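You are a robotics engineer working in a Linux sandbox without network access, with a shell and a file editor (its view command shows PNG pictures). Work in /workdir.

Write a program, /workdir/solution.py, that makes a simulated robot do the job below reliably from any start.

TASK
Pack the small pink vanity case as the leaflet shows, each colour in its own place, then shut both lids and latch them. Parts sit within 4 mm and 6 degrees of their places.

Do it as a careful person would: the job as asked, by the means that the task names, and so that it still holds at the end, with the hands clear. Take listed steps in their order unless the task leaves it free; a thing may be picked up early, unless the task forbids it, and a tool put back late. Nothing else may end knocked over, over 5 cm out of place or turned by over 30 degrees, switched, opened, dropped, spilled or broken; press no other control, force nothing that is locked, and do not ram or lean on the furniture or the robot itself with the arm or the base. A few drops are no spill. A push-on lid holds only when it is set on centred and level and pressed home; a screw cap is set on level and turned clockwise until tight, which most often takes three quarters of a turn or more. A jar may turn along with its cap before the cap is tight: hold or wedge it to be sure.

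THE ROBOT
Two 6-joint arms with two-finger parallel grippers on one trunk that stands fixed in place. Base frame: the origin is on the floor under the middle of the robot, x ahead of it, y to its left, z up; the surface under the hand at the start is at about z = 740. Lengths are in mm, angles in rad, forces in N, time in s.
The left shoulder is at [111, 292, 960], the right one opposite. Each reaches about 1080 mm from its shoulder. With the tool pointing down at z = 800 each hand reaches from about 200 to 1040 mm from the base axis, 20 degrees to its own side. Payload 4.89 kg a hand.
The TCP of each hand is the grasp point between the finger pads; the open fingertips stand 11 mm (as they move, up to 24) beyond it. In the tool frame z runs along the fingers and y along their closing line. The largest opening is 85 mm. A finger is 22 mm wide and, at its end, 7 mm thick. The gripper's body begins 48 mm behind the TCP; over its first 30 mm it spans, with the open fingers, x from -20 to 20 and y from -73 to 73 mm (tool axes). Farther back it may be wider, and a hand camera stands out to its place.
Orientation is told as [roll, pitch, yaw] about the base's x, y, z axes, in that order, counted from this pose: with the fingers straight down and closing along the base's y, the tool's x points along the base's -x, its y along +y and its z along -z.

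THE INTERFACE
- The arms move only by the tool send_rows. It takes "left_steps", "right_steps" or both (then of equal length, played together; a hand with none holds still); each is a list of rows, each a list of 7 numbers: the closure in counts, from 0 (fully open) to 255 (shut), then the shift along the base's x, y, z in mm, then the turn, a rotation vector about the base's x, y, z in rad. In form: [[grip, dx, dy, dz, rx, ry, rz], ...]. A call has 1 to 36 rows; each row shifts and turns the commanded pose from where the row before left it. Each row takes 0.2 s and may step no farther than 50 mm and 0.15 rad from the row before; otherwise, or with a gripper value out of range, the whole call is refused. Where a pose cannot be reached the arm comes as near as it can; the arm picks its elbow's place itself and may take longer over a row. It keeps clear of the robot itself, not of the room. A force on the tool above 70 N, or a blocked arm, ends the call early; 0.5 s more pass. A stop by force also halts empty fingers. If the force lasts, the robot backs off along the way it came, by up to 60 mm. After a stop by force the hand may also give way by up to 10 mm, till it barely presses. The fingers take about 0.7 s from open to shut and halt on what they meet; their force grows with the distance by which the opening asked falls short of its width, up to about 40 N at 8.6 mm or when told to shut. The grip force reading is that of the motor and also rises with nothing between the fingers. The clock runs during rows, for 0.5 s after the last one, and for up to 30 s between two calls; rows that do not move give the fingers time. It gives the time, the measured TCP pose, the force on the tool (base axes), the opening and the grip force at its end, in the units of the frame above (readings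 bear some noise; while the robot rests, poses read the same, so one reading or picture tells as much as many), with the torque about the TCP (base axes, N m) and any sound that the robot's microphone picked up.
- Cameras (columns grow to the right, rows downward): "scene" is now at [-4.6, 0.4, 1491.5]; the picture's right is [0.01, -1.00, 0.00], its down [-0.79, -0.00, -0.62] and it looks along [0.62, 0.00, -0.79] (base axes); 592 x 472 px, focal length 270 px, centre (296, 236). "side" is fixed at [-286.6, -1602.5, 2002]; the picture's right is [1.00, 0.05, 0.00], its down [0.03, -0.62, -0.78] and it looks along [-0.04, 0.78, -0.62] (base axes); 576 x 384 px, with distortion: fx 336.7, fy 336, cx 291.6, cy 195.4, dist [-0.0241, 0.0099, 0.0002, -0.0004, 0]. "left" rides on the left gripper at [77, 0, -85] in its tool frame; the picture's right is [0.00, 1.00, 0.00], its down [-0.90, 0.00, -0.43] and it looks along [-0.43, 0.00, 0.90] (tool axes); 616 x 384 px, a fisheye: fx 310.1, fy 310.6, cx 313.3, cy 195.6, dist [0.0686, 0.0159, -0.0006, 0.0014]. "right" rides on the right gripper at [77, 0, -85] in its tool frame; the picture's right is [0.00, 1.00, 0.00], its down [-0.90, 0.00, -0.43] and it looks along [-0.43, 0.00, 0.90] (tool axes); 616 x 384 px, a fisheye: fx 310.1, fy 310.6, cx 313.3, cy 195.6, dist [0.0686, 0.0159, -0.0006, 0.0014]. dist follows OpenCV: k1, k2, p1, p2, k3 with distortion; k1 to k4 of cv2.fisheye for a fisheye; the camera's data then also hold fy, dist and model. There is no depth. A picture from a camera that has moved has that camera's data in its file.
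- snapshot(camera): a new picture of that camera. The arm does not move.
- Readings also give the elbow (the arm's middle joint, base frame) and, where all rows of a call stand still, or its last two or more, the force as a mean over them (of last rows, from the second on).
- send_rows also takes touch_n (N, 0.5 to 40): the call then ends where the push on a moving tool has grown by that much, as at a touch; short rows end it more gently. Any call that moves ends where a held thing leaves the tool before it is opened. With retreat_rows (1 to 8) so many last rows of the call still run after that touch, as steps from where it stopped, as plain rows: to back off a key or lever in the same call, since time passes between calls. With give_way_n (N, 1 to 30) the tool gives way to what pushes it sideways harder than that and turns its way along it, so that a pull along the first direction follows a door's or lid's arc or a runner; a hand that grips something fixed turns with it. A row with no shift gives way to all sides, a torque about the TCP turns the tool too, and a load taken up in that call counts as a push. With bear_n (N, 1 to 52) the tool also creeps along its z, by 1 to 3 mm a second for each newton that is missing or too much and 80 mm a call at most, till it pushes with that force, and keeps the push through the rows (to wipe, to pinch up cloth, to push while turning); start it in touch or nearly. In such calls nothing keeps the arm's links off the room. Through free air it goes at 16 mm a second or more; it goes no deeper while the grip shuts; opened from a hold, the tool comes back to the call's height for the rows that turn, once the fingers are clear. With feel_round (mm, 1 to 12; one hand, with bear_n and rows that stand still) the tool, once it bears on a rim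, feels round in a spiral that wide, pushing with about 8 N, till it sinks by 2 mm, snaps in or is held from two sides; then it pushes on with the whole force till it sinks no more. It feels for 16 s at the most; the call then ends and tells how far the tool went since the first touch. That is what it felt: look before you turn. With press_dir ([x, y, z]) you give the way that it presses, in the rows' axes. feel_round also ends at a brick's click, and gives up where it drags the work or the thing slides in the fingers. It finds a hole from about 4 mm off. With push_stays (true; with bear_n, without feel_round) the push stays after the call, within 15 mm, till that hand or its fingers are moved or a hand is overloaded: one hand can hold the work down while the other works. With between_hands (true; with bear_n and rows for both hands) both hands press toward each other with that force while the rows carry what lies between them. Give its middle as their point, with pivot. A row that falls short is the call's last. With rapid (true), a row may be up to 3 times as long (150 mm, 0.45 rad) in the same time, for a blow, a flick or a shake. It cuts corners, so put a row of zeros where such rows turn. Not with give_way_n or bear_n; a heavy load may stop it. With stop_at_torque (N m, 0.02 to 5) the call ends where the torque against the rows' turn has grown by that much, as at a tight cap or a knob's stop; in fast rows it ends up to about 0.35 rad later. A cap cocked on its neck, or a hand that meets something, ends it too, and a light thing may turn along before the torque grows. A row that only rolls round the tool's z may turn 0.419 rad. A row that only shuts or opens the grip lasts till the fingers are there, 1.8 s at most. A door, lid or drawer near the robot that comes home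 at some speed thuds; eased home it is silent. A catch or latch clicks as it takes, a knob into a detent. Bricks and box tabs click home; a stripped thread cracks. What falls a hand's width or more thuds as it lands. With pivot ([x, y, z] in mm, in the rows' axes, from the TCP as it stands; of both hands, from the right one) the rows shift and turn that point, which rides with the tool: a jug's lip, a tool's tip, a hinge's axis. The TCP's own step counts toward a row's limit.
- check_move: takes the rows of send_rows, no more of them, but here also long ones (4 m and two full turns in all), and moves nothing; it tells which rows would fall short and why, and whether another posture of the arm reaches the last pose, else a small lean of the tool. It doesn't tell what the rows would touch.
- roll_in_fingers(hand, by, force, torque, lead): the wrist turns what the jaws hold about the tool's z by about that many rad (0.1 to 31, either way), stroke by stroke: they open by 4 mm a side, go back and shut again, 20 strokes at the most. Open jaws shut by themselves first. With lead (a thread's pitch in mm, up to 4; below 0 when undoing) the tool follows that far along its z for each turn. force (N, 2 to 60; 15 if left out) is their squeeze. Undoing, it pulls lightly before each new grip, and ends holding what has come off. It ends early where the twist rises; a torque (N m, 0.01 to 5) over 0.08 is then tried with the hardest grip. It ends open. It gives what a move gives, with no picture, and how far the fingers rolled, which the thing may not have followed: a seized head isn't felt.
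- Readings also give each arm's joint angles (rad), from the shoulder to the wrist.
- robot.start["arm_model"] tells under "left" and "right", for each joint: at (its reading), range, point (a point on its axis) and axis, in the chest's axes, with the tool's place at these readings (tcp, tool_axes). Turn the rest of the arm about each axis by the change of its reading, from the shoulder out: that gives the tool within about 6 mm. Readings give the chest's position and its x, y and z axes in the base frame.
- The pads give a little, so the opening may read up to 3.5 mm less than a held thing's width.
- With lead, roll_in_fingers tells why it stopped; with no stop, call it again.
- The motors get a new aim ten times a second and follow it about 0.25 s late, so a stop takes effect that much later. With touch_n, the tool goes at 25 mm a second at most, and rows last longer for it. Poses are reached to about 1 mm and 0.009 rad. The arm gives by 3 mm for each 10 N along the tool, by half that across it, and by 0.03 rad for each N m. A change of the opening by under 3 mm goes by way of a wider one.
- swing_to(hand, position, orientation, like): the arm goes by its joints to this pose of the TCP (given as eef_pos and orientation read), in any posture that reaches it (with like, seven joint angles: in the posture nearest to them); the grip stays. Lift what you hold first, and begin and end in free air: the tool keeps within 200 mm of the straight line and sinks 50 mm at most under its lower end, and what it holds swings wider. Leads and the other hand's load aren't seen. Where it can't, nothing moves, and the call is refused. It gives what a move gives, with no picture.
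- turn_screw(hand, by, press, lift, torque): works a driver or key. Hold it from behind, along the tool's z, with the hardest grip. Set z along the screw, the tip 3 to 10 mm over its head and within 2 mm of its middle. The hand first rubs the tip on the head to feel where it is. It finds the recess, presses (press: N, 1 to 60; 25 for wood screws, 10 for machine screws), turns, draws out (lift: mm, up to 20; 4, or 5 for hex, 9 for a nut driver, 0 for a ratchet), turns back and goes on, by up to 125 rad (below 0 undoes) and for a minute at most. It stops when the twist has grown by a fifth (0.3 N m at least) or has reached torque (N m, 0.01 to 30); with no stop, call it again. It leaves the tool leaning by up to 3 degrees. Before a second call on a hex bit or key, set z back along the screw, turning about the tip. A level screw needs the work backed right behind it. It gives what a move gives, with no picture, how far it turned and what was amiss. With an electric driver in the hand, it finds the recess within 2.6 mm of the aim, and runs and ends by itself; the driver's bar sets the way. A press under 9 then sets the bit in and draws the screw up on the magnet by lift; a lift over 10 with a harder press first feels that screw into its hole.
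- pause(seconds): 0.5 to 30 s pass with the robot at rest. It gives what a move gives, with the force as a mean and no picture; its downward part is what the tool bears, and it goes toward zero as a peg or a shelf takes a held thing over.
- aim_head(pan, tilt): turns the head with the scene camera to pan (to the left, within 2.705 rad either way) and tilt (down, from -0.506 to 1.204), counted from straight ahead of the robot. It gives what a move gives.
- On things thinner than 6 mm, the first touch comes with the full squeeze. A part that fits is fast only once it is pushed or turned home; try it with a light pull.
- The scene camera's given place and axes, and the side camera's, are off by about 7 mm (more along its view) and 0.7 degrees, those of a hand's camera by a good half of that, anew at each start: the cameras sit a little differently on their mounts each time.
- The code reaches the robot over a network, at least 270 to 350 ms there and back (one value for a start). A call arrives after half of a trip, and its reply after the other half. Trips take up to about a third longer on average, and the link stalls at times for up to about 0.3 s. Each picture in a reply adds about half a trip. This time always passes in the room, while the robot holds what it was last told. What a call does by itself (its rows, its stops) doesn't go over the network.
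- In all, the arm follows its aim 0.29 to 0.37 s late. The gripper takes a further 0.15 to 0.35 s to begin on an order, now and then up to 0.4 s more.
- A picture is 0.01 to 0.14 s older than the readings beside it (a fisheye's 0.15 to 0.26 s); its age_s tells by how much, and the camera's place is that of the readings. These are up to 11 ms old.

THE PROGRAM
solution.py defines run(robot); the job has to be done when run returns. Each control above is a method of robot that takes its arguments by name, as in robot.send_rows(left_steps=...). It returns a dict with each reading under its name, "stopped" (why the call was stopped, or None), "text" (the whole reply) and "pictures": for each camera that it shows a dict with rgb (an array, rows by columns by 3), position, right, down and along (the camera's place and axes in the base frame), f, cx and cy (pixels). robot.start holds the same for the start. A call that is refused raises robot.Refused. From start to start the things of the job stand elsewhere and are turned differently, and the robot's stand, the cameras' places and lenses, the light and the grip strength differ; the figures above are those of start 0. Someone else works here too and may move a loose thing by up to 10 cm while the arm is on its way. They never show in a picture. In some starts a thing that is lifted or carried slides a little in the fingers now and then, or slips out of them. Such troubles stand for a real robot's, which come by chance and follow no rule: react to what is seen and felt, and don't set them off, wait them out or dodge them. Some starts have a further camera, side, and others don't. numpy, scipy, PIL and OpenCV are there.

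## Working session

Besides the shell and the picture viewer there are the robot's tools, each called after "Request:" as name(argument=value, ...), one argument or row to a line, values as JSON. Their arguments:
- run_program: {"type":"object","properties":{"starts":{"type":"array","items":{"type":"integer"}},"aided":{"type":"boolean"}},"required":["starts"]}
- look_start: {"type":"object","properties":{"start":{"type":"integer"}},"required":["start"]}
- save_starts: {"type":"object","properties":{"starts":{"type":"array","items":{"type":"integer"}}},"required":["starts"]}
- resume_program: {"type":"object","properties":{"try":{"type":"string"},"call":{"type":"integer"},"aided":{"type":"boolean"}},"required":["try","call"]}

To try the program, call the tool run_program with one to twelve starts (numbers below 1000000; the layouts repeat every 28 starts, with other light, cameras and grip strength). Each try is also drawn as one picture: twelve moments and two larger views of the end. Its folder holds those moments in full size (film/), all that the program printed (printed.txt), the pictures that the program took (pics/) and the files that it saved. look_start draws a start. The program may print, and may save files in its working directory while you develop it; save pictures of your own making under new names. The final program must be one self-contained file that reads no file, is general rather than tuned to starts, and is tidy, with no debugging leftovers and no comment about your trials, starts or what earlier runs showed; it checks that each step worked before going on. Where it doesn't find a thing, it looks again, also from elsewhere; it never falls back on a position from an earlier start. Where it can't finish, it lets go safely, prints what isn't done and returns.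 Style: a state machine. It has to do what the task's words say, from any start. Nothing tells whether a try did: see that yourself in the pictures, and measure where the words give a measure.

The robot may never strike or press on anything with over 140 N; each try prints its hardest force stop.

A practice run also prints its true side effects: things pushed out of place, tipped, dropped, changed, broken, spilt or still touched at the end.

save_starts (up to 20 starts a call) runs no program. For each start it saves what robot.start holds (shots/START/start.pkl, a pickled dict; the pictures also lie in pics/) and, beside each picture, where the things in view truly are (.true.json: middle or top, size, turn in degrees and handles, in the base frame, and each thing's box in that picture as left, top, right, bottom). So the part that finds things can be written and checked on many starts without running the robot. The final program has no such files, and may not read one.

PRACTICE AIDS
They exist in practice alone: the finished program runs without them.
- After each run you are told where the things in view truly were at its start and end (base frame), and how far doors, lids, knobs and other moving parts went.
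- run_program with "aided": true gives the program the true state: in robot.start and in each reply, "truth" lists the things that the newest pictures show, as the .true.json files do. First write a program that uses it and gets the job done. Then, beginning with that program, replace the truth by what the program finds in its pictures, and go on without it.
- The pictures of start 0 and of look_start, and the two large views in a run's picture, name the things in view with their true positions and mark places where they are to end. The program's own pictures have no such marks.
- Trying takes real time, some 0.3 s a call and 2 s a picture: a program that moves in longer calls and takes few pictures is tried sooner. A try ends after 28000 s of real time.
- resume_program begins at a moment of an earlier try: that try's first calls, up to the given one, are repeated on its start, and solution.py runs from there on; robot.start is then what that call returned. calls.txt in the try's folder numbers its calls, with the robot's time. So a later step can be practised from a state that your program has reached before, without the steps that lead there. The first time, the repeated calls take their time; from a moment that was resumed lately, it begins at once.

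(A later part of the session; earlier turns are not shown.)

```bash
cd /workdir && ls && wc -l src/*.py && cat mk.sh && cat src/a_base.py src/b_calib.py
```

```text
__pycache__
bx.py
bx2.py
cal.pkl
cal0.pkl
cal3.pkl
cam.py
dv.py
ed.py
fit1.py
ft.py
hsv.pkl
lay.py
ld.py
lg.py
lib1.py
m006.pkl
mk.sh
mont.py
ms.py
ms2.py
o1.txt
o2.txt
old
oor.py
pics
probe_tail.py
pv.py
rd.py
replay.py
rs.py
runs
shots
sm.py
solution.py
src
st.py
start0
summ.py
sv.py
t1.py
t10.py
t11.py
t12.py
t13.py
t14.py
t2.py
t2b.py
t3.py
t4.py
t5.py
t6.py
t7.py
t8.py
t9.py
tc.py
tc2.py
tc3.py
tc4.py
th.py
tk.py
tl.py
tl1.py
tmp.py
tv.py
v
  148 src/a_base.py
  118 src/b_calib.py
  377 src/c_things.py
  277 src/d_plan.py
  170 src/e_hand.py
  523 src/f_job.py
   62 src/survey_head.py
   66 src/tap.py
 1741 total
cd /workdir; cat src/[a-r]_*.py src/tap.py > solution.py; python -c "import ast;ast.parse(open('solution.py').read())"; wc -l solution.py
import collections
import functools
import math

import cv2
import numpy as np
from scipy.spatial.transform import Rotation

X, Y, Z = np.eye(3)
QUARTER = math.pi / 2

TABLE, MAT, FLOOR, FOAM, LEDGE, RIM, TRAY_RIM = 740.0, 746.0, 751.0, 764.5, 830.0, 843.0, 851.0
LEAFLET_LEAN = math.radians(28)
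SLOTS = (40.0, -40.0)
HOLES = ([(81.0, y, 12.0) for y in (63, 21, -21, -63)] + [(0.0, y, 15.5) for y in (56, 0, -56)]
         + [(-81.0, y, 19.0) for y in (40, -40)])


def turn(vector):
    return Rotation.from_rotvec(vector).as_matrix()


def unit(v):
    return v / (np.linalg.norm(v, axis=-1, keepdims=True) + 1e-12)


def wrap(angle, period=2 * math.pi):
    return (angle + period / 2) % period - period / 2


def grid(*ranges):
    return np.stack(np.meshgrid(*ranges, indexing="ij"), -1).reshape(-1, len(ranges)).astype(float)


def span(low, high, step):
    return np.linspace(low, high, max(1, round(abs(high - low) / step)) + 1)


def circle(count):
    angles = np.arange(count) * 2 * math.pi / count
    return np.c_[np.cos(angles), np.sin(angles), np.zeros(count)]


def spread(points, spots):
    """The points, turned and shifted to each row (x, y, yaw) of spots."""
    c, s = np.cos(spots[:, 2:]), np.sin(spots[:, 2:])
    x, y, z = np.asarray(points, float).T
    return np.stack([spots[:, :1] + c * x - s * y, spots[:, 1:2] + s * x + c * y, z + 0 * c], -1)


def solve(misses, x, expected, doubt, noise, rounds=4):
    """Robust least squares: small misses(x), with x near what is expected. Also gives x's uncertainty."""
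    x = np.array(x, float)
    for _ in range(rounds):
        r = misses(x)
        slope = np.stack([(misses(x + step) - r) / 1e-4 for step in 1e-4 * np.eye(len(x))], 1)
        change = np.zeros(len(x))
        for _ in range(6):
            weighted = slope.T / (noise ** 2 + (r + slope @ change) ** 2 / 4)
            normal = weighted @ slope + np.diag(1 / doubt ** 2)
            change = -np.linalg.solve(normal, weighted @ r + (x - expected) / doubt ** 2)
        x += change
    return x, np.sqrt(np.diag(np.linalg.inv(normal)))


class Frame:
    """A place and a turn."""

    def __init__(self, origin=(0, 0, 0), axes=np.eye(3)):
        self.origin, self.axes = np.array(origin, float), np.array(axes, float)

    @staticmethod
    def level(x, y, z=0.0, yaw=0.0):
        return Frame((x, y, z), turn(yaw * Z))

    @property
    def yaw(self):
        return math.atan2(self.axes[1, 0], self.axes[0, 0])

    def out(self, points):
        return np.asarray(points, float) @ self.axes.T + self.origin

    def into(self, points):
        return (np.asarray(points, float) - self.origin) @ self.axes

    def inverse(self):
        return Frame(-self.origin @ self.axes, self.axes.T)

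    def shifted(self, shift):
        return Frame(self.origin + shift, self.axes)

    def spun(self, point, angle):
        """Turned about the upright line through that point."""
        return Frame(point, turn(angle * Z)) @ self.shifted(-point)

    def nudged(self, change):
        return Frame(self.origin + change[:3], turn(change[3:]) @ self.axes)

    def is_near(self, other, distance, angle):
        return (np.linalg.norm(self.origin - other.origin) < distance
                and np.trace(self.axes.T @ other.axes) > 1 + 2 * math.cos(angle))

    def __matmul__(self, other):
        return Frame(self.out(other.origin), self.axes @ other.axes)


def rotation_between(a, b):
    return Rotation.from_matrix(b.axes @ a.axes.T).as_rotvec()


def pixels(image, uv):
    """The image's values at uv, NaN outside it."""
    count = uv.size // 2
    padded = np.zeros((count // 64 + 1, 64, 2), np.float32)
    padded.reshape(-1, 2)[:count] = uv.reshape(-1, 2)
    values = cv2.remap(image, padded, None, cv2.INTER_LINEAR, borderValue=(math.nan,) * 4)
    return values.reshape(-1, *image.shape[2:])[:count].reshape(uv.shape[:-1] + image.shape[2:])


class View:
    """A picture with its camera."""

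    def __init__(self, picture):
        u, _, vt = np.linalg.svd(np.array([picture["right"], picture["down"], picture["along"]], float).T)
        self.given = self.camera = Frame(picture["position"], u @ vt)
        self.focal = np.array([picture["f"], picture.get("fy", picture["f"])])
        self.centre = np.array([picture["cx"], picture["cy"]])
        self.fisheye = picture["dist"] if picture.get("model") == "fisheye" else None
        self.rgb = np.asarray(picture["rgb"], np.float32)
        self.grey = self.rgb.mean(2)

    def correct(self, mount, world=Frame()):
        self.camera = world.inverse() @ self.given @ Frame().nudged(mount)
        return self

    def project(self, points):
        q = self.camera.into(points)
        if self.fisheye is None:
            return q[..., :2] / q[..., 2:] * self.focal + self.centre
        r = np.hypot(q[..., 0], q[..., 1]) + 1e-9
        t = np.arctan2(r, q[..., 2])
        t2, k = t * t, self.fisheye
        bent = t * (1 + t2 * (k[0] + t2 * (k[1] + t2 * (k[2] + t2 * k[3]))))
        return q[..., :2] * (bent / r)[..., None] * self.focal + self.centre

    def sample(self, image, points):
        return pixels(image, self.project(points))


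def find_case(view):
    """The case's rough frame from the head camera: a bright rim round a dark inside, between dark lids."""
    xs, ys = span(-100, 100, 20), span(-70, 70, 20)
    dark = np.r_[grid(xs[3:], ys, [RIM]), grid(xs, (-130, 130), [RIM + 33])]
    bright = np.r_[grid((-122, 122), ys, [RIM]), grid(xs, (-95, 95), [RIM])]
    front = grid([-125], ys[1:-1], (785, 800, 815))
    shade = np.clip(cv2.GaussianBlur(view.grey, (0, 0), 0.7) / np.percentile(view.grey, 85), 0, 0.8)
    pink = np.clip((view.rgb[..., 0] - view.rgb[..., 1]) / (view.grey + 20), 0, 0.25)

    def score(spots):
        lit, unlit, face = (view.sample(image, spread(points, spots)).mean(1)
                            for image, points in ((shade, bright), (shade, dark), (pink, front)))
        return np.nan_to_num(lit - 1.5 * unlit + 2 * face, nan=-9)

    spots = grid(span(300, 800, 8), span(-350, 300, 8), [0])
    spots = spots[score(spots).argmax()] + grid(span(-15, 15, 3), span(-15, 15, 3), span(-0.3, 0.3, 0.03))
    scores = score(spots)
    x, y, yaw = spots[scores.argmax()]
    dev("case", x, y, yaw, scores.max())
    return Frame.level(x, y, 0, yaw) if scores.max() > 0.3 else None


def find_leaflet(view, case):
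    """The middle of the foot of the leaflet behind the case, from its heading and its rows of drawings."""
    def face(across, up):
        return grid([0], across, up) @ turn(LEAFLET_LEAN * Y).T + TABLE * Z

    columns = np.add.outer((-150, -50, 50, 150), (-12, 0, 12)).ravel()
    ink = np.r_[face(columns, (125, 145, 210, 230)), face(span(-150, 180, 15), [286])]
    paper = np.r_[face((-200, -100, 0, 100, 200), (115, 135, 155, 205, 225, 245)), face(columns, [100])]
    shade = np.clip(view.grey / (cv2.dilate(view.grey, np.ones((15, 15))) + 1), 0.6, 1)

    def score(spots):
        light, dark = (view.sample(shade, case.out(spread(points, spots))).mean(1) for points in (paper, ink))
        return np.nan_to_num(light - dark)

    spots = grid(span(130, 400, 12), span(-250, 250, 12), span(-0.3, 0.3, 0.1))
    spots = spots[score(spots).argmax()] + grid(span(-15, 15, 3), span(-12, 12, 3), span(-0.1, 0.1, 0.02))
    scores = score(spots)
    x, y, yaw = spots[scores.argmax()]
    dev("leaflet", x, y, yaw, scores.max())
    return Frame.level(x, y, TABLE, yaw) if scores.max() > 0.12 else None


def foam_marks():
    """Points on the rims of the foam's holes and along its slots, their normals, and which are slots."""
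    ring = circle(24)
    slots = grid(SLOTS, span(-70, 70, 5), [FOAM])
    points = np.concatenate([(x, y, FOAM) + r * ring for x, y, r in HOLES] + [slots])
    normals = np.concatenate([ring] * len(HOLES) + [np.tile(X, (len(slots), 1))])
    return points, normals, np.arange(len(points)) >= len(points) - len(slots)


def peaks(response, offsets):
    """For each row, the offset of its highest inner value, and that value (0 at the row's ends)."""
    response = np.nan_to_num(response, nan=-1e3)
    rows, best = np.arange(len(response)), response.argmax(1)
    inner = np.clip(best, 1, len(offsets) - 2)
    a, b, c = (response[rows, inner + k] for k in (-1, 0, 1))
    part = np.clip(0.5 * (a - c) / (a - 2 * b + c - 1e-9), -1, 1)
    return offsets[inner] + part * (offsets[1] - offsets[0]), np.where((best == inner) & (a + c > -500), b, 0)


def foam_offset(view, case):
    """The shift and turn that lay the foam's marks onto this one picture."""
    points, normals, slot = foam_marks()
    grey = cv2.GaussianBlur(np.log(view.grey + 8), (0, 0), 0.8)

    def best(spots):
        outer, inner = (view.sample(grey, case.out(spread(points + normals * d, spots)))
                        for d in (2.2, -1.5 * ~slot[:, None]))
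        return spots[np.nan_to_num(np.clip(outer - inner, -0.15, 0.2)).sum(1).argmax()]

    spot = best(grid(span(-45, 45, 2.5), span(-45, 45, 2.5), [0]))
    for reach in (0.1, 0.025):
        spot = best(spot + grid(span(-3, 3, 1), span(-3, 3, 1), np.linspace(-reach, reach, 9)))
    return case @ Frame.level(spot[0], spot[1], 0, spot[2])


def foam_edges(view, case, reach):
    """Where the picture shows the foam's marks: their numbers, pixels and normals in the picture."""
    points, normals, slot = foam_marks()
    offsets = span(-reach, reach, 0.25)
    grey = cv2.GaussianBlur(np.log(view.grey + 8), (0, 0), 0.6)

    def profile(shift):
        return view.sample(grey, case.out(points[:, None] + normals[:, None] * (offsets + shift)[:, None]))

    step, groove = profile(0.7) - profile(-0.7), (profile(2.4) + profile(-2.4)) / 2 - profile(0)
    found, strength = peaks(np.where(slot[:, None], groove, step), offsets)
    points = points + normals * found[:, None]
    uv = view.project(case.out(points))
    along = unit(view.project(case.out(points + np.cross(normals, Z))) - uv)
    seen = np.flatnonzero(strength > 0.04)
    return seen, uv[seen], along[seen, ::-1] * (1, -1)


def calibrate(views, case):
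    """Fits the case's frame and the camera's mount to one hand's pictures of the foam."""
    points = foam_marks()[0]
    x = expected = np.r_[case.origin, case.yaw, np.zeros(6)]
    doubt = np.array([50, 50, 0.05, 1, 1.5, 1.5, 1.5, 2e-3, 2e-3, 2e-3])

    def misses(x):
        marks = Frame.level(*x[:4]).out(points)
        return [((view.correct(x[4:]).project(marks[seen]) - uv) * normal).sum(1)
                for view, (seen, uv, normal) in zip(views, edges)]

    for reach in (3.5, 2.5, 1.75):
        case = Frame.level(*x[:4])
        edges = [foam_edges(view.correct(x[4:]), case if reach < 3 else foam_offset(view, case), reach)
                 for view in views]
        x, sd = solve(lambda x: np.concatenate(misses(x)), x, expected, doubt, 0.3, 2)
    agreeing = [int((abs(miss) < 0.8).sum()) for miss in misses(x)]
    dev("calib", x[:3], x[3] * 1000, x[4:] * [1, 1, 1, 1e3, 1e3, 1e3], agreeing, sd[3] * 1e3)
    return (Frame.level(x[0], x[1], 0, x[3]), x[4:]) if min(agreeing) > 120 else None
```

```bash
cd /workdir && cat src/c_things.py src/d_plan.py
```

```text
# hue and its half width in degrees, then the ranges of saturation and of brightness (the table's is 1)
COLOURS = {
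    "red": (-2, 9, 0.48, 1.0, 0.35, 2.0), "pink": (-21, 17, 0.22, 0.52, 0.5, 2.0),
    "purple": (-76, 24, 0.2, 1.0, 0.2, 2.0), "orange": (22, 8, 0.52, 1.0, 0.58, 2.0),
    "teal": (170, 17, 0.2, 1.0, 0.28, 2.0), "yellow": (47, 9, 0.38, 1.0, 0.45, 2.0),
    "blue": (227, 16, 0.18, 1.0, 0.28, 2.0), "cream": (35, 12, 0.13, 0.43, 0.58, 2.0),
    "brown": (21, 13, 0.3, 1.0, 0.22, 0.75), "gold": (39, 6, 0.52, 1.0, 0.35, 2.0),
    "lemon": (49, 12, 0.33, 1.0, 0.42, 2.0), "green": (143, 12, 0.24, 1.0, 0.22, 2.0),
    "lilac": (-84, 16, 0.14, 0.58, 0.38, 2.0), "rose": (-16, 20, 0.08, 0.5, 0.42, 2.0),
    "white": (0, 360, -1.0, 0.2, 0.7, 3.0), "grey": (0, 360, -1.0, 0.23, 0.42, 3.0),
    "dark": (0, 360, -1.0, 0.3, -1.0, 0.66),
}


def ramp(value, middle, width):
    return np.clip(0.5 + (value - middle) / width, 0, 1)


def largest(v):
    return np.maximum(np.maximum(v[..., 0], v[..., 1]), v[..., 2])


def foam_gain(views, case):
    """The gain for each colour that makes the foam grey and the table about 1."""
    spots = case.out(grid((-55, -25, 25, 55), span(-50, 50, 5), [FOAM]))
    foam = np.nanmedian(np.concatenate([view.sample(view.rgb, spots) for view in views]), 0)
    return np.array([0.415, 0.402, 0.42]) / foam


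class ColourView(View):
    """A hand camera's picture in the case's frame, with the colours evened out. lenient: for shade and sheen."""

    def __init__(self, picture, mount, case, gain, fingers, lenient):
        super().__init__(picture)
        self.lenient = lenient
        self.correct(mount, case)
        self.even = cv2.GaussianBlur((self.rgb * gain).astype(np.float32), (0, 0), 0.6)
        self.hsv = cv2.cvtColor(np.minimum(self.even, float(252 * gain.min())), cv2.COLOR_RGB2HSV)
        self.open = np.ones_like(self.grey)
        for solid in fingers:
            cv2.fillConvexPoly(self.open, cv2.convexHull(self.project(solid.surface(12)).round().astype(np.int32)), 0)
        self.open = cv2.erode(self.open, np.ones((5, 5)))
        self.glare = ramp(np.sort(self.rgb, 2), 243, 20) @ np.float32([0, 2, 1])
        self.maps = {}

    def like(self, colour):
        """How much each pixel looks like that colour."""
        if colour not in self.maps:
            hue, width, s0, s1, v0, v1 = COLOURS[colour]
            if self.lenient:
                width, s0, s1, v0, v1 = width + 3, 0.6 * s0, s1 + 0.1, 0.45 * v0, 1.7 * v1
            h, s, v = cv2.split(self.hsv)
            self.maps[colour] = (ramp(-abs(wrap(h - hue, 360)), -width - 6 * self.glare, 8)
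                                 * ramp(s, s0 * 0.64 ** self.glare, 0.1) * ramp(-s, -s1, 0.1)
                                 * ramp(v, v0, 0.14) * ramp(-v, -v1, 0.14))
        return self.maps[colour]

    def standing_out(self, colour):
        """Where that colour shows. White, like the table's own, shows only as the bright side of an edge."""
        if colour != "white":
            return self.like(colour)
        grey = self.even.mean(2)
        return ramp(grey / (cv2.GaussianBlur(grey, (0, 0), 4) + 0.01), 1, 0.04) * self.like("grey")

    def sees(self, points, blockers):
        """Which points are in the picture, and hidden neither by the fingers nor by these solids."""
        seen = self.sample(self.open, points) > 0.5
        for solid in blockers:
            seen &= ~solid.hides(points, self.camera.origin)
        return seen


class Block:
    """A box-shaped solid."""

    def __init__(self, xs, ys, zs, frame=Frame()):
        self.low, self.high = np.sort([xs, ys, zs], axis=1).T.astype(float)
        self.frame = frame

    def moved(self, frame):
        return Block(*zip(self.low, self.high), frame @ self.frame)

    def corners(self):
        return self.frame.out(grid(*zip(self.low, self.high)))

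    def surface(self, step):
        points = grid(*(span(low, high, step) for low, high in zip(self.low, self.high)))
        return self.frame.out(points[((points == self.low) | (points == self.high)).any(1)])

    def distance(self, points):
        q = self.frame.into(points)
        gap = np.maximum(self.low - q, q - self.high)
        return np.sqrt(np.maximum(gap, 0) ** 2 @ np.ones(3)) + np.minimum(largest(gap), 0)

    def hides(self, points, eye):
        q = self.frame.into(points)
        way = self.frame.into(eye) - q + 1e-9
        a, b = (self.low - q) / way, (self.high - q) / way
        return np.maximum(largest(np.minimum(a, b)), 0.01) < np.minimum(-largest(-np.maximum(a, b)), 1)


class Rod:
    """A round solid along its frame's z."""

    def __init__(self, zs, radii, frame=Frame()):
        self.zs, self.radii, self.frame = zs, radii, frame

    def moved(self, frame):
        return Rod(self.zs, self.radii, frame @ self.frame)

    def corners(self):
        return self.frame.out(np.concatenate([circle(24) * r + z * Z for z, r in zip(self.zs, self.radii)]))

    def surface(self, step):
        ring = circle(round(2 * math.pi * max(self.radii) / step)) * max(self.radii)
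        return self.frame.out(np.concatenate([ring + z * Z for z in span(self.zs[0], self.zs[-1], step)]))

    def distance(self, points):
        q = self.frame.into(points)
        side = np.hypot(q[..., 0], q[..., 1]) - max(self.radii)
        end = np.maximum(self.zs[0] - q[..., 2], q[..., 2] - self.zs[-1])
        return np.hypot(np.maximum(side, 0), np.maximum(end, 0)) + np.minimum(np.maximum(side, end), 0)


class Thing:
    """A part to pack. pieces: what pictures show of it, with the colours. The fingers close along its y."""

    def __init__(self, name, kind, width, place, pieces, telling=0, body=None):
        self.name, self.kind, self.width, self.place, self.pieces = name, kind, width, place, pieces
        self.body = body or [piece for piece, _ in pieces]
        self.hulls = [piece.corners() for piece, _ in pieces]
        self.half = np.concatenate([solid.corners() for solid in self.body]).max(0)
        self.telling, self.slack = pieces[telling], 4.5 if kind == "box" else 8
        self.step = name.split()[-1]
        self.frame, self.score, self.packed = None, 0.0, False

    def surface(self):
        return np.concatenate([solid.surface(max(self.half) / 6) for solid in self.body])

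    def solids(self, frame=None):
        return [solid.moved(frame or self.frame) for solid in self.body]

    def width_in(self, held):
        """How thick the thing is where the pads meet it. held: its frame in the tool's."""
        return 2 * self.half[1] if self.kind == "tube" and held.into(18 * Z)[2] < -4 else self.width

    def same_place(self, frame, other, within=6.0):
        """Whether these frames are, for this thing, much the same."""
        moved = np.concatenate(self.hulls) @ (other.axes - frame.axes).T
        turned = self.half[2] * abs(other.axes - frame.axes)[:, 2].max() if self.kind == "tube" else abs(moved).max()
        return (abs(frame.into(other.origin)) < within + 0.04 * self.half).all() and turned < 1.5 * within

    def outline(self, view, frame, spacing=3.0):
        """The pieces' visible outlines: points in the thing's frame, outward normals in the picture, pieces."""
        eye = frame.into(view.camera.origin)[2]
        found, nearer = [], []
        for i in sorted(range(len(self.hulls)), key=lambda i: abs(self.hulls[i][:, 2].mean() - eye)):
            uv = view.project(frame.out(self.hulls[i]))
            order = cv2.convexHull(uv.astype(np.float32), returnPoints=False)[:, 0]
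            order = np.r_[order, order[0]]
            sides = np.diff(uv[order], axis=0)
            lengths = np.r_[0, np.cumsum(np.linalg.norm(sides, axis=1))]
            count = int(np.clip(lengths[-1] / spacing, 4, 270 / spacing))
            along = (np.arange(count) + 0.5) * lengths[-1] / count
            points = np.stack([np.interp(along, lengths, c) for c in self.hulls[i][order].T], 1)
            normals = unit(sides[:, ::-1] * (1, -1))
            at, keep = view.project(frame.out(points)), np.ones(count, bool)
            for corners, outward in nearer:
                keep &= ((at[:, None] - corners) * outward).sum(-1).max(1) > 1
            nearer.append((uv[order[:-1]], normals))
            found.append((points[keep], normals[np.searchsorted(lengths, along) - 1][keep], np.full(keep.sum(), i)))
        return [np.concatenate(column) for column in zip(*found)]

    def evidence(self, view, uv, normals, pieces, gap):
        """How much the picture shows an edge at uv, with the piece's colour inside it."""
        normals = normals.reshape(len(uv), *[1] * (uv.ndim - 2), 2)
        inside, outside = (pixels(view.even, uv + side * gap * normals) for side in (-1, 1))
        contrast = np.sqrt((inside - outside) ** 2 @ np.ones(3)) / ((inside + outside) @ np.ones(3) / 3 + 0.4)
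        likeness = np.zeros(contrast.shape)
        for i in set(pieces):
            likeness[pieces == i] = pixels(view.like(self.pieces[i][1]), (uv - max(gap, 2) * normals)[pieces == i])
        return np.nan_to_num(contrast), np.nan_to_num(likeness)

    def match(self, views, frame, blockers, shifts=np.zeros((1, 3)), gap=1.5):
        """How well the pictures show the thing at each shift from frame, and how many pictures' worth they show."""
        total, worth = np.zeros(len(shifts)), 0.0
        for view in views:
            if not np.isfinite(view.sample(view.grey, frame.origin)):
                continue
            points, normals, pieces = self.outline(view, frame, 2 * gap)
            points = frame.out(points)
            seen = view.sees(points, blockers)
            if seen.mean() > 0.3:
                uv = view.project(points[seen, None] + shifts)
                contrast, likeness = self.evidence(view, uv, normals[seen], pieces[seen], gap)
                total += (np.clip(contrast / 0.1 - 0.15, 0, 1) * likeness).sum(0) / len(seen)
                worth += seen.mean()
        return total / (worth + 0.25), worth

    def refine(self, views, frame, blockers, doubt, basis=np.eye(3), reaches=(5, 3, 2)):
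        """Lays the outline onto the pictures' edges. doubt: how far frame may shift and turn, in basis's axes."""
        def placed(x):
            return frame.nudged(np.r_[basis @ x[:3], basis @ x[3:]])

        def misses(x):
            now = placed(x)
            return np.concatenate([((view.project(now.out(points)) - uv) * normals).sum(1)
                                   for view, points, uv, normals in edges])

        x = np.zeros(6)
        for reach in reaches:
            edges, now, offsets = [], placed(x), span(-reach, reach, 0.5)
            for view in views:
                points, normals, pieces = self.outline(view, now)
                uv = view.project(now.out(points))
                contrast, likeness = self.evidence(view, uv[:, None] + normals[:, None] * offsets[:, None],
                                                   normals, pieces, 0.8)
                rough, strength = peaks(contrast * (0.1 + likeness) * (1 - 0.4 * (offsets / reach) ** 2), offsets)
                found = peaks(np.where(abs(offsets - rough[:, None]) < 1.6, contrast, 0), offsets)[0]
                good = (strength > 0.015) & view.sees(now.out(points), blockers)
                edges.append((view, points[good], (uv + normals * found[:, None])[good], normals[good]))
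            x = solve(misses, x, np.zeros(6), np.array(doubt, float) / 3, 0.2 * reach, 1)[0]
        return placed(x)


def divider(name, slot):
    pieces = [(Block((-89, 89), (-1.5, 1.5), (-30, 30)), "rose")]
    return Thing(name + " divider", "divider", 3, Frame.level(slot, 0, FLOOR + 30, QUARTER), pieces)


def lipstick(colour, hole):
    pieces = [(Rod((-36, -11), (10.6, 10.6)), colour), (Rod((-11, -6), (10.6, 10.6)), "gold"),
              (Rod((-6, 36), (10.6, 10.6)), colour)]
    return Thing(colour + " lip colour", "tube", 21.5, Frame.level(*hole[:2], FLOOR + 36), pieces, 2)


def lacquer(colour, hole):
    pieces = [(Rod((-36, -1, 4), (14, 14, 9)), colour), (Rod((4, 36), (8.5, 7.6)), "grey")]
    return Thing(colour + " nail lacquer", "tube", 16, Frame.level(*hole[:2], FLOOR + 36), pieces)


def tint(colour, hole):
    pieces = [(Rod((-36.5, 10.5, 14.5), (17.6, 17.6, 12.5)), colour), (Rod((14.5, 36.5), (12, 12)), "gold")]
    return Thing(colour + " skin tint", "tube", 24, Frame.level(*hole[:2], FLOOR + 36.5), pieces,
                 int(colour == "cream"))


def tray():
    xs, ys = (-87.5, 87.5), (-117, 117)
    pieces = [(Block((-84, 84), (-113.6, 113.6), (0.9, 1)), "dark"), (Block((-22, 22), (-3, 3), (19.9, 20)), "grey")]
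    body = ([Block(xs, ys, (-20, -17)), Block((-22, 22), (-3, 3), (-17, 20)), Block((-1.5, 1.5), ys, (-17, -7))]
            + [Block((84.5 * s, 87.5 * s), ys, (-17, 1)) for s in (1, -1)]
            + [Block(xs, (114 * s, 117 * s), (-17, 1)) for s in (1, -1)])
    return Thing("tray", "tray", 6, Frame.level(0, 0, LEDGE + 20, QUARTER), pieces, 0, body)


def box(colour, length, back, left):
    xs = (-length / 2, length / 2)
    pieces = [(Block(xs, (-26, 26), (-10, 9.9)), "grey" if colour == "white" else colour),
              (Block(xs, (-26, 26), (9.9, 10)), colour)]
    return Thing(colour + " box", "box", 52, Frame.level(57.7 * back, 42.6 * left, LEDGE + 12.3), pieces, 1)


def packing_list():
    """The parts in the leaflet's order, each with the place that the leaflet shows for its colour."""
    return [divider("back", SLOTS[0]), divider("front", SLOTS[1]),
            *map(lipstick, ("red", "pink", "purple", "orange"), HOLES[:4]),
            *map(lacquer, ("teal", "yellow", "blue"), HOLES[4:7]), *map(tint, ("cream", "brown"), HOLES[7:]), tray(),
            box("green", 90, 1, 1), box("lemon", 70, 1, -1), box("lilac", 90, -1, 1), box("white", 90, -1, -1)]


CELL = 4.0
OPEN, RAISED = math.radians(135), math.radians(72)
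BODY = Block((-125, 125), (-95, 95), (MAT, RIM))
SHELL = ([Block((119.5 * s, 125 * s), (-95, 95), (MAT, RIM)) for s in (1, -1)]
         + [Block((-125, 125), (89.5 * s, 95 * s), (MAT, RIM)) for s in (1, -1)]
         + [Block((111 * s, 120 * s), (-90, 90), (LEDGE - 5, LEDGE)) for s in (1, -1)])
PADDING = Block((-120, 120), (-90, 90), (MAT, FOAM))
LATCHES = {"back latch": 75, "front latch": -75}


def lid_frame(side, angle):
    """The hinge of the left (1) or right (-1) lid."""
    return Frame((0, 97 * side, RIM), turn(-side * angle * X))


def lid_solids(side, angle):
    """That lid; the right one with its open latches."""
    hinge = lid_frame(side, angle)
    latches = [Block((x - 22, x + 22), (-228, -168), (812, 872), hinge @ lid_frame(side, OPEN).inverse())
               for x in LATCHES.values() if side < 0]
    return [Block((-125, 125), (0, -97 * side), (0, 35), hinge)] + latches


def leaflet_solids(foot):
    sheet = Block((0, 6), (-215, 215), (0, 300), foot @ Frame(axes=turn(LEAFLET_LEAN * Y)))
    return [sheet, Block((60, 200), (-215, 215), (0, 110), foot), Block((120, 200), (-215, 215), (0, 220), foot)]
< truncated lines 300-374 >
... its top toward yaw."""
    return Frame((x, y, z), turn(yaw * Z) @ turn(QUARTER * Y))


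DOWN = np.diag([-1.0, 1.0, -1.0])
ROOMY, TIGHT = 12.0, 1.5
SPARE_SPOTS = np.r_[grid(span(-130, 150, 35), span(270, 410, 35), [MAT]),
                    grid(span(-100, 250, 35), span(490, 560, 35), [TABLE]), grid([250], span(350, 455, 35), [TABLE])]
ON_TABLE = Block((-150, 380), (-560, 560), (TABLE, RIM))
IN_CASE, UPRIGHT, ON_ITS_SIDE = range(3)
Grasp = collections.namedtuple("Grasp", "cost tool width opening away")


def tool_at(position, pitch=0.0, yaw=0.0):
    return Frame(position, turn(yaw * Z) @ turn(pitch * Y) @ DOWN)


def fingertip(opening):
    """How far the fingertips stand beyond the TCP."""
    return np.interp(opening, (18, 32, 45, 58.5, 72.6, 85), (24.1, 23.5, 21.8, 19.3, 15.5, 10.9))


def finger_solids(opening):
    """The two fingers from their tips to their links, in the tool's frame."""
    tip, w = fingertip(opening), opening / 2
    parts = [(11, w, w + 7, tip - 7, tip), (11, w, w + 13, tip - 43, tip - 8), (17, w, w + 30, tip - 58, tip - 43),
             (17, 30, 63 + 0.28 * w, -90, 0.24 * w - 45)]
    return [Block((-x, x), (s * y0, s * y1), (z0, z1)) for x, y0, y1, z0, z1 in parts for s in (1, -1)]


@functools.cache
def gripper(opening):
    """Points on the gripper's surface in the tool's frame."""
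    solids = finger_solids(opening) + [Block((-20, 20), (-40, 40), (-80, -48)), Rod((-200, -75), (38, 38)),
                                       Block((-55, -30), (-17, 17), (-120, -83)),
                                       Block((58, 104), (-24, 24), (-120, -78))]
    return np.concatenate([solid.surface(6 if i < 4 else 12) for i, solid in enumerate(solids)])


class Room:
    """The solids that a hand has to keep clear of, above a level floor."""

    def __init__(self, solids, floor):
        self.solids, self.floor = solids, floor
        corners = [solid.corners() for solid in solids]
        self.low, self.high = (np.array([end(c, 0) for c in corners]) for end in (np.min, np.max))

    def clearance(self, points, enough=ROOMY):
        least = enough
        near = ((points.max(0) > self.low - enough) & (points.min(0) < self.high + enough)).all(1)
        for i in np.flatnonzero(near):
            close = points[largest(np.maximum(self.low[i] - points, points - self.high[i])) < least]
            if len(close):
                least = min(least, self.solids[i].distance(close).min())
        return least if points[:, 2].min() > self.floor + TIGHT else -1.0

    def untouched_by(self, points):
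        return Room([solid for solid in self.solids if solid.distance(points).min() > TIGHT], self.floor)


def room_round(thing, solids):
    return Room(solids, thing.frame.out(thing.surface)[:, 2].min() - 0.5)


def swept(points, shifts):
    return (points + np.array(shifts)[:, None]).reshape(-1, 3)


def holds(thing):
    """The ways to hold the thing, the best first, each as its cost and the thing's frame in the tool's."""
    def hold(cost, tilt, point, beyond=0.0, width=thing.width):
        axes = turn(tilt * Y) @ DOWN
        return cost, Frame(np.array(point) + axes[:, 2] * (beyond - fingertip(width)), axes).inverse()

    tilts = np.radians([0, 12, -12, 24, -24, 36, -36])
    if thing.kind == "divider":
        return [hold(0, 0, (-14, 0, 8))]
    if thing.kind == "tray":
        return [hold(12 * abs(tilt), tilt, (0, 0, -3 + 11 * abs(math.sin(tilt)))) for tilt in tilts]
    if thing.kind == "box":
        found = [hold(14 * abs(tilt) + abs(x) / 6, tilt, (x, 0, 0.5 + 6 * abs(math.sin(tilt))))
                 for tilt in tilts[:5] for x in (0, 20, -20)]
        return sorted(found, key=lambda hold: hold[0]) + [hold(25, 0, (0, 0, 3.5))]
    found, cap = [], np.ptp(thing.body[-1].zs)
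    for tilt in np.r_[tilts, np.radians([-45, -58, 58, 75, -75, 90, -90, 108, -108, 125, -125])]:
        sin, cos = abs(math.sin(tilt)), math.cos(tilt)
        beyond = np.clip((thing.half[0] - 2.5 - 11 * abs(cos)) / (sin + 1e-6), 0, 10)
        depth = min(20 + 11 * sin, cap - 1.5) - (beyond * cos + 11 * sin if cos > 0 else (11 - 13 * cos) / sin)
        found.append(hold(10 * abs(tilt), tilt, (0, 0, thing.half[2] - depth), beyond))
        if sin > 0.8:
            found.append(hold(35 - 10 * sin, tilt, (0, 0, -20), beyond, 2 * thing.half[1]))
    return sorted(found, key=lambda hold: hold[0])


def between_pads(held, seen):
    """The hold as seen, but for what the pads don't allow: it only slides along them and turns about their normal."""
    return Frame(seen.origin * (1, 0, 1), turn(rotation_between(held, seen)[1] * Y) @ held.axes)


def fit_hold(thing, views, tool, held, blockers, trust):
    """How the thing sits in the fingers, in which it may have slid or turned. trust: the head start of held."""
    def agreement(frame, shifts, gap):
        return np.mean([np.sqrt(thing.match([view], frame, blockers, shifts, gap)[0]) for view in views], 0) ** 2

    def fit(angle, shifts, play):
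        pad = (fingertip(thing.width) - 8) * Z
        frame = tool @ Frame(pad, turn(angle * Y)) @ held.shifted(-pad)
        scores = agreement(frame, shifts, 2.0)
        frame = frame.shifted(shifts[scores.argmax()])
        if play is None:
            return scores.max()
        frame = thing.refine(views, frame, blockers, (4, 1, 4, 1e-3, play, 1e-3), tool.axes, (4, 3, 2))
        return agreement(frame, np.zeros((1, 3)), 1.5)[0], between_pads(held, tool.inverse() @ frame)

    views = [view for view in views if thing.match([view], tool @ held, blockers)[1]]
    if not views:
        return held
    slides = grid(span(-9, 9, 3), [0], span(-9, 21, 3)) @ tool.axes.T
    angles = sorted(span(-0.7, 0.7, 0.07), key=lambda angle: -fit(angle, slides, None))
    score, kept = fit(0, np.zeros((1, 3)), 1e-3)
    if kept.is_near(held, 4, 1):
        kept = kept.shifted((held.origin - kept.origin) / 2)
    slid = fit(0, slides if thing.kind == "tube" else swept(slides, np.outer((-21, 0, 21), tool.axes[:, 0])), 1e-3)
    turned = max((fit(angle, slides, 0.03) for angle in angles[:2]), key=lambda option: option[0])
    dev("fits", np.array([score, slid[0], turned[0]]), rotation_between(held, turned[1])[1] * 1000)
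    return max((score + trust, kept), (slid[0] + 0.7 * trust, slid[1]), turned, key=lambda option: option[0])[1]


def tool_frames(thing, frame, held):
    """The tool's frames that hold the thing at frame, or at a frame where it looks the same."""
    count = 24 if thing.kind == "tube" else 2
    if thing.kind == "tube" and frame.axes[2, 2] < 0.7:
        rolled = (frame @ held.inverse()).axes[:, 1]
        across = np.cross(Z, frame.axes[:, 2])
        frame, count = frame @ Frame.level(0, 0, 0, math.atan2(np.cross(rolled, across) @ frame.axes[:, 2],
                                                               rolled @ across)), 2
    tools = (frame @ Frame.level(0, 0, 0, 2 * math.pi * i / count) @ held.inverse() for i in range(count))
    return [tool for tool in tools if tool.axes[2, 2] < -0.48 and abs(tool.axes[2, 1]) < 0.3]


def hover(tool):
    """The two frames from which the tool goes down to a grasp: above the things, then back along the fingers."""
    back = tool.shifted(-55 * tool.axes[:, 2])
    return back.shifted(Z * max(0, 850 - back.out(gripper(40))[:, 2].min())), back


def way_in(hand, tool, opening, room):
    """The clearance with which the hand comes down to this frame; below 0 where it can't."""
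    above, back = hover(tool)
    if not (hand.reaches(tool) and hand.reaches(above)):
        return -1.0
    way = [part * (back.origin - tool.origin) for part in (0, 0.3, 0.6, 1)]
    way += [above.origin - tool.origin + height * Z for height in (0, 30, 70)]
    return min(room.clearance(swept(tool.out(gripper(opening)), way)), hand.elbow_room(tool, room))


def plan_grasp(hand, thing, frame, held, room):
    """The best way to take the thing so from that frame, with the first shift away after it."""
    options, width = [], thing.width_in(held)
    for tool in tool_frames(thing, frame, held):
        for extra, cost in ((20, 0), (10, 3), (6, 12)):
            clear = way_in(hand, tool, width + extra, room)
            if clear > TIGHT:
                options.append((cost + 2 * (ROOMY - clear) + hand.awkwardness(tool), tool, width + extra))
            if clear > ROOMY - 1.5 or clear < -7:
                break
    load = frame.out(thing.surface)
    for cost, tool, opening in sorted(options, key=lambda option: option[0])[:6]:
        parts = (tool.out(gripper(width)), room), (load, room.untouched_by(load))
        shifts = [-55 * tool.axes[:, 2]] + [14 * Z + far * way for far in (35, 80) for way in circle(8)]
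        shifts = [15 * Z] + [shift for shift in shifts if hand.reaches(tool.shifted(shift))]
        clears = []
        for shift in shifts[:1 if len(parts[1][1].solids) < len(room.solids) else None]:
            way = [3 * Z + part * shift for part in (0.3, 0.6, 1)] + [shift + rise * Z for rise in span(15, 150, 15)]
            clears.append(min(among.clearance(swept(points, way), 7) for points, among in parts))
            if clears[-1] == 7:
                break
        if max(clears) > TIGHT:
            return Grasp(cost + 7 - max(clears), tool, width, opening, shifts[np.argmax(clears)])
    return None


def plan_release(hand, thing, held, goals, room):
    """The best way to set the thing down at one of these frames: its cost and the tool's frame."""
    options, points = [], gripper(thing.width_in(held) + thing.slack)
    for tool in (tool for goal in goals for tool in tool_frames(thing, goal, held)):
        if hand.reaches(tool) and hand.reaches(tool.shifted(100 * Z)):
            way = swept(tool.out(points), [height * Z for height in (0, 20, 45, 80)])
            clear = min(room.clearance(way), hand.elbow_room(tool, room))
            if clear > 0.3:
                options.append((12 / (1 + clear / 2) + abs(tool.axes[0, 1]) + hand.awkwardness(tool), tool))
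    return min(options, key=lambda option: option[0], default=None)


def spare_places(hand, thing, room, upright):
    """Frames on free parts of the table at which the thing may be set down, and from which it is taken easily."""
    free = np.array([room.clearance(spot[None] + 12 * Z, 110) for spot in SPARE_SPOTS])
    order = np.argsort(-free + 0.05 * np.linalg.norm(SPARE_SPOTS[:, :2] - (0, 340), axis=1))
    usual = [held for _, held in (holds(thing)[:1] if upright else holds(thing)[5:9])]
    frames = []
    for x, y, z in SPARE_SPOTS[order[free[order] > max(thing.half[:2]) + 20]][:40]:
        if upright:
            yaws = [0] if thing.kind == "tube" else np.arange(4) * math.pi / 4
            spots = [Frame.level(x, y, z + thing.half[2], yaw) for yaw in yaws]
        else:
            spots = [lying(x, y, z + thing.half[0], yaw) for yaw in np.arange(8) * math.pi / 4]
        frames += [spot for spot in spots if room.clearance(spot.out(thing.surface) + 3 * Z) == ROOMY and any(
            way_in(hand, tool, thing.width + 20, room) > 8 for held in usual for tool in tool_frames(thing, spot, held))]
        if len(frames) > (3 if upright and thing.kind == "tube" else 16):
            break
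    return frames


def goals_for(hand, thing, room, stage):
    if stage == IN_CASE:
        return [thing.place]
    if thing.kind == "tube" or (thing.kind == "box" and stage == UPRIGHT):
        return spare_places(hand, thing, room, stage == UPRIGHT)
    return []


def plan_set_down(hand, thing, held, room, stage, goals):
    if stage == IN_CASE and held.axes[2, 2] > -0.75:
        return None
    return plan_release(hand, thing, held, goals, room)


def plan_pick(hand, thing, solids, first_stage=IN_CASE):
    """The grasp that best brings the thing nearer to its place: into the case, or first to a spare place."""
    here, there = room_round(thing, solids), Room(solids, TABLE)
    ways, best = holds(thing), None
    grasp_for = functools.cache(lambda i: plan_grasp(hand, thing, thing.frame, ways[i][1], here))
    goals = functools.cache(lambda stage: goals_for(hand, thing, there, stage))
    for stage, detour in list(enumerate((0, 14, 50)))[first_stage:]:
        for i, (cost, held) in enumerate(ways):
            if best and detour + cost + 2 >= best.cost:
                break
            grasp = grasp_for(i)
            release = grasp and plan_set_down(hand, thing, held, there, stage, goals(stage))
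            if release and not (best and detour + cost + grasp.cost + release[0] >= best.cost):
                best = grasp._replace(cost=detour + cost + grasp.cost + release[0])
                dev_plan = (stage, cost, grasp.cost, release[0], grasp.opening, grasp.away)
    dev("plan", thing.name, *(dev_plan if best else ["NONE"]))
    return best


def pushers(hand, thing, way, solids):
    """The tool's frames that have its shut fingertips just behind the thing, ready to push it that way."""
    origin, room = thing.frame.origin, room_round(thing, solids + thing.solids())
    load = thing.frame.out(thing.surface) - origin
    rear = (load[abs(load @ np.cross(Z, way)) < 14] @ way).min()
    found = []
    for pitch, yaw in grid((0, 0.35, -0.35, 0.7, -0.7), np.arange(8) * math.pi / 4):
        tool = tool_at(origin, pitch, yaw + math.atan2(way[1], way[0]))
        tool = tool.shifted(-fingertip(0) * tool.axes[:, 2])
        tool = tool.shifted(Z * (max(room.floor, MAT) + 5 - tool.out(gripper(0))[:, 2].min()))
        points = tool.out(gripper(0)) - origin
        tool = tool.shifted((rear - 8 - (points[points[:, 2] < load[:, 2].max() + 5] @ way).max()) * way)
        if way_in(hand, tool, 0, room) > 4:
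            found.append(tool)
    return found


def plan_shove(hand, thing, solids):
    """A push that brings a low thing to where it can be taken: the tool's first and last frame."""
    room, load = room_round(thing, solids), thing.frame.out(thing.surface)
    ways = circle(16) @ turn(math.atan2(thing.frame.axes[1, 1], thing.frame.axes[0, 1]) * Z).T
    ways = np.r_[ways[::4], ways[2::4], ways[1::2]]
    pushers_for = functools.cache(lambda i: pushers(hand, thing, ways[i], solids))
    for far in (50, 85, 130, 180):
        for i, way in enumerate(ways):
            there, slide = thing.frame.shifted(far * way), np.outer(span(10, far + 8, 15), way)
            if ON_TABLE.distance(there.origin) > 0 or room.clearance(swept(load + 3 * Z, slide[:-1])) < 4:
                continue
            pushes = ((first, first.shifted(slide[-1])) for first in pushers_for(i))
            push = next(((first, last) for first, last in pushes if way_in(hand, last, 0, room) > 4
                         and room.clearance(swept(first.out(gripper(0)), slide)) > 4), None)
            if push and any(plan_grasp(hand, thing, there, held, room) for _, held in holds(thing)[:14:2]):
                dev("shove", thing.name, far, way, push[0].axes[:, 2])
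                return push
    return None
```

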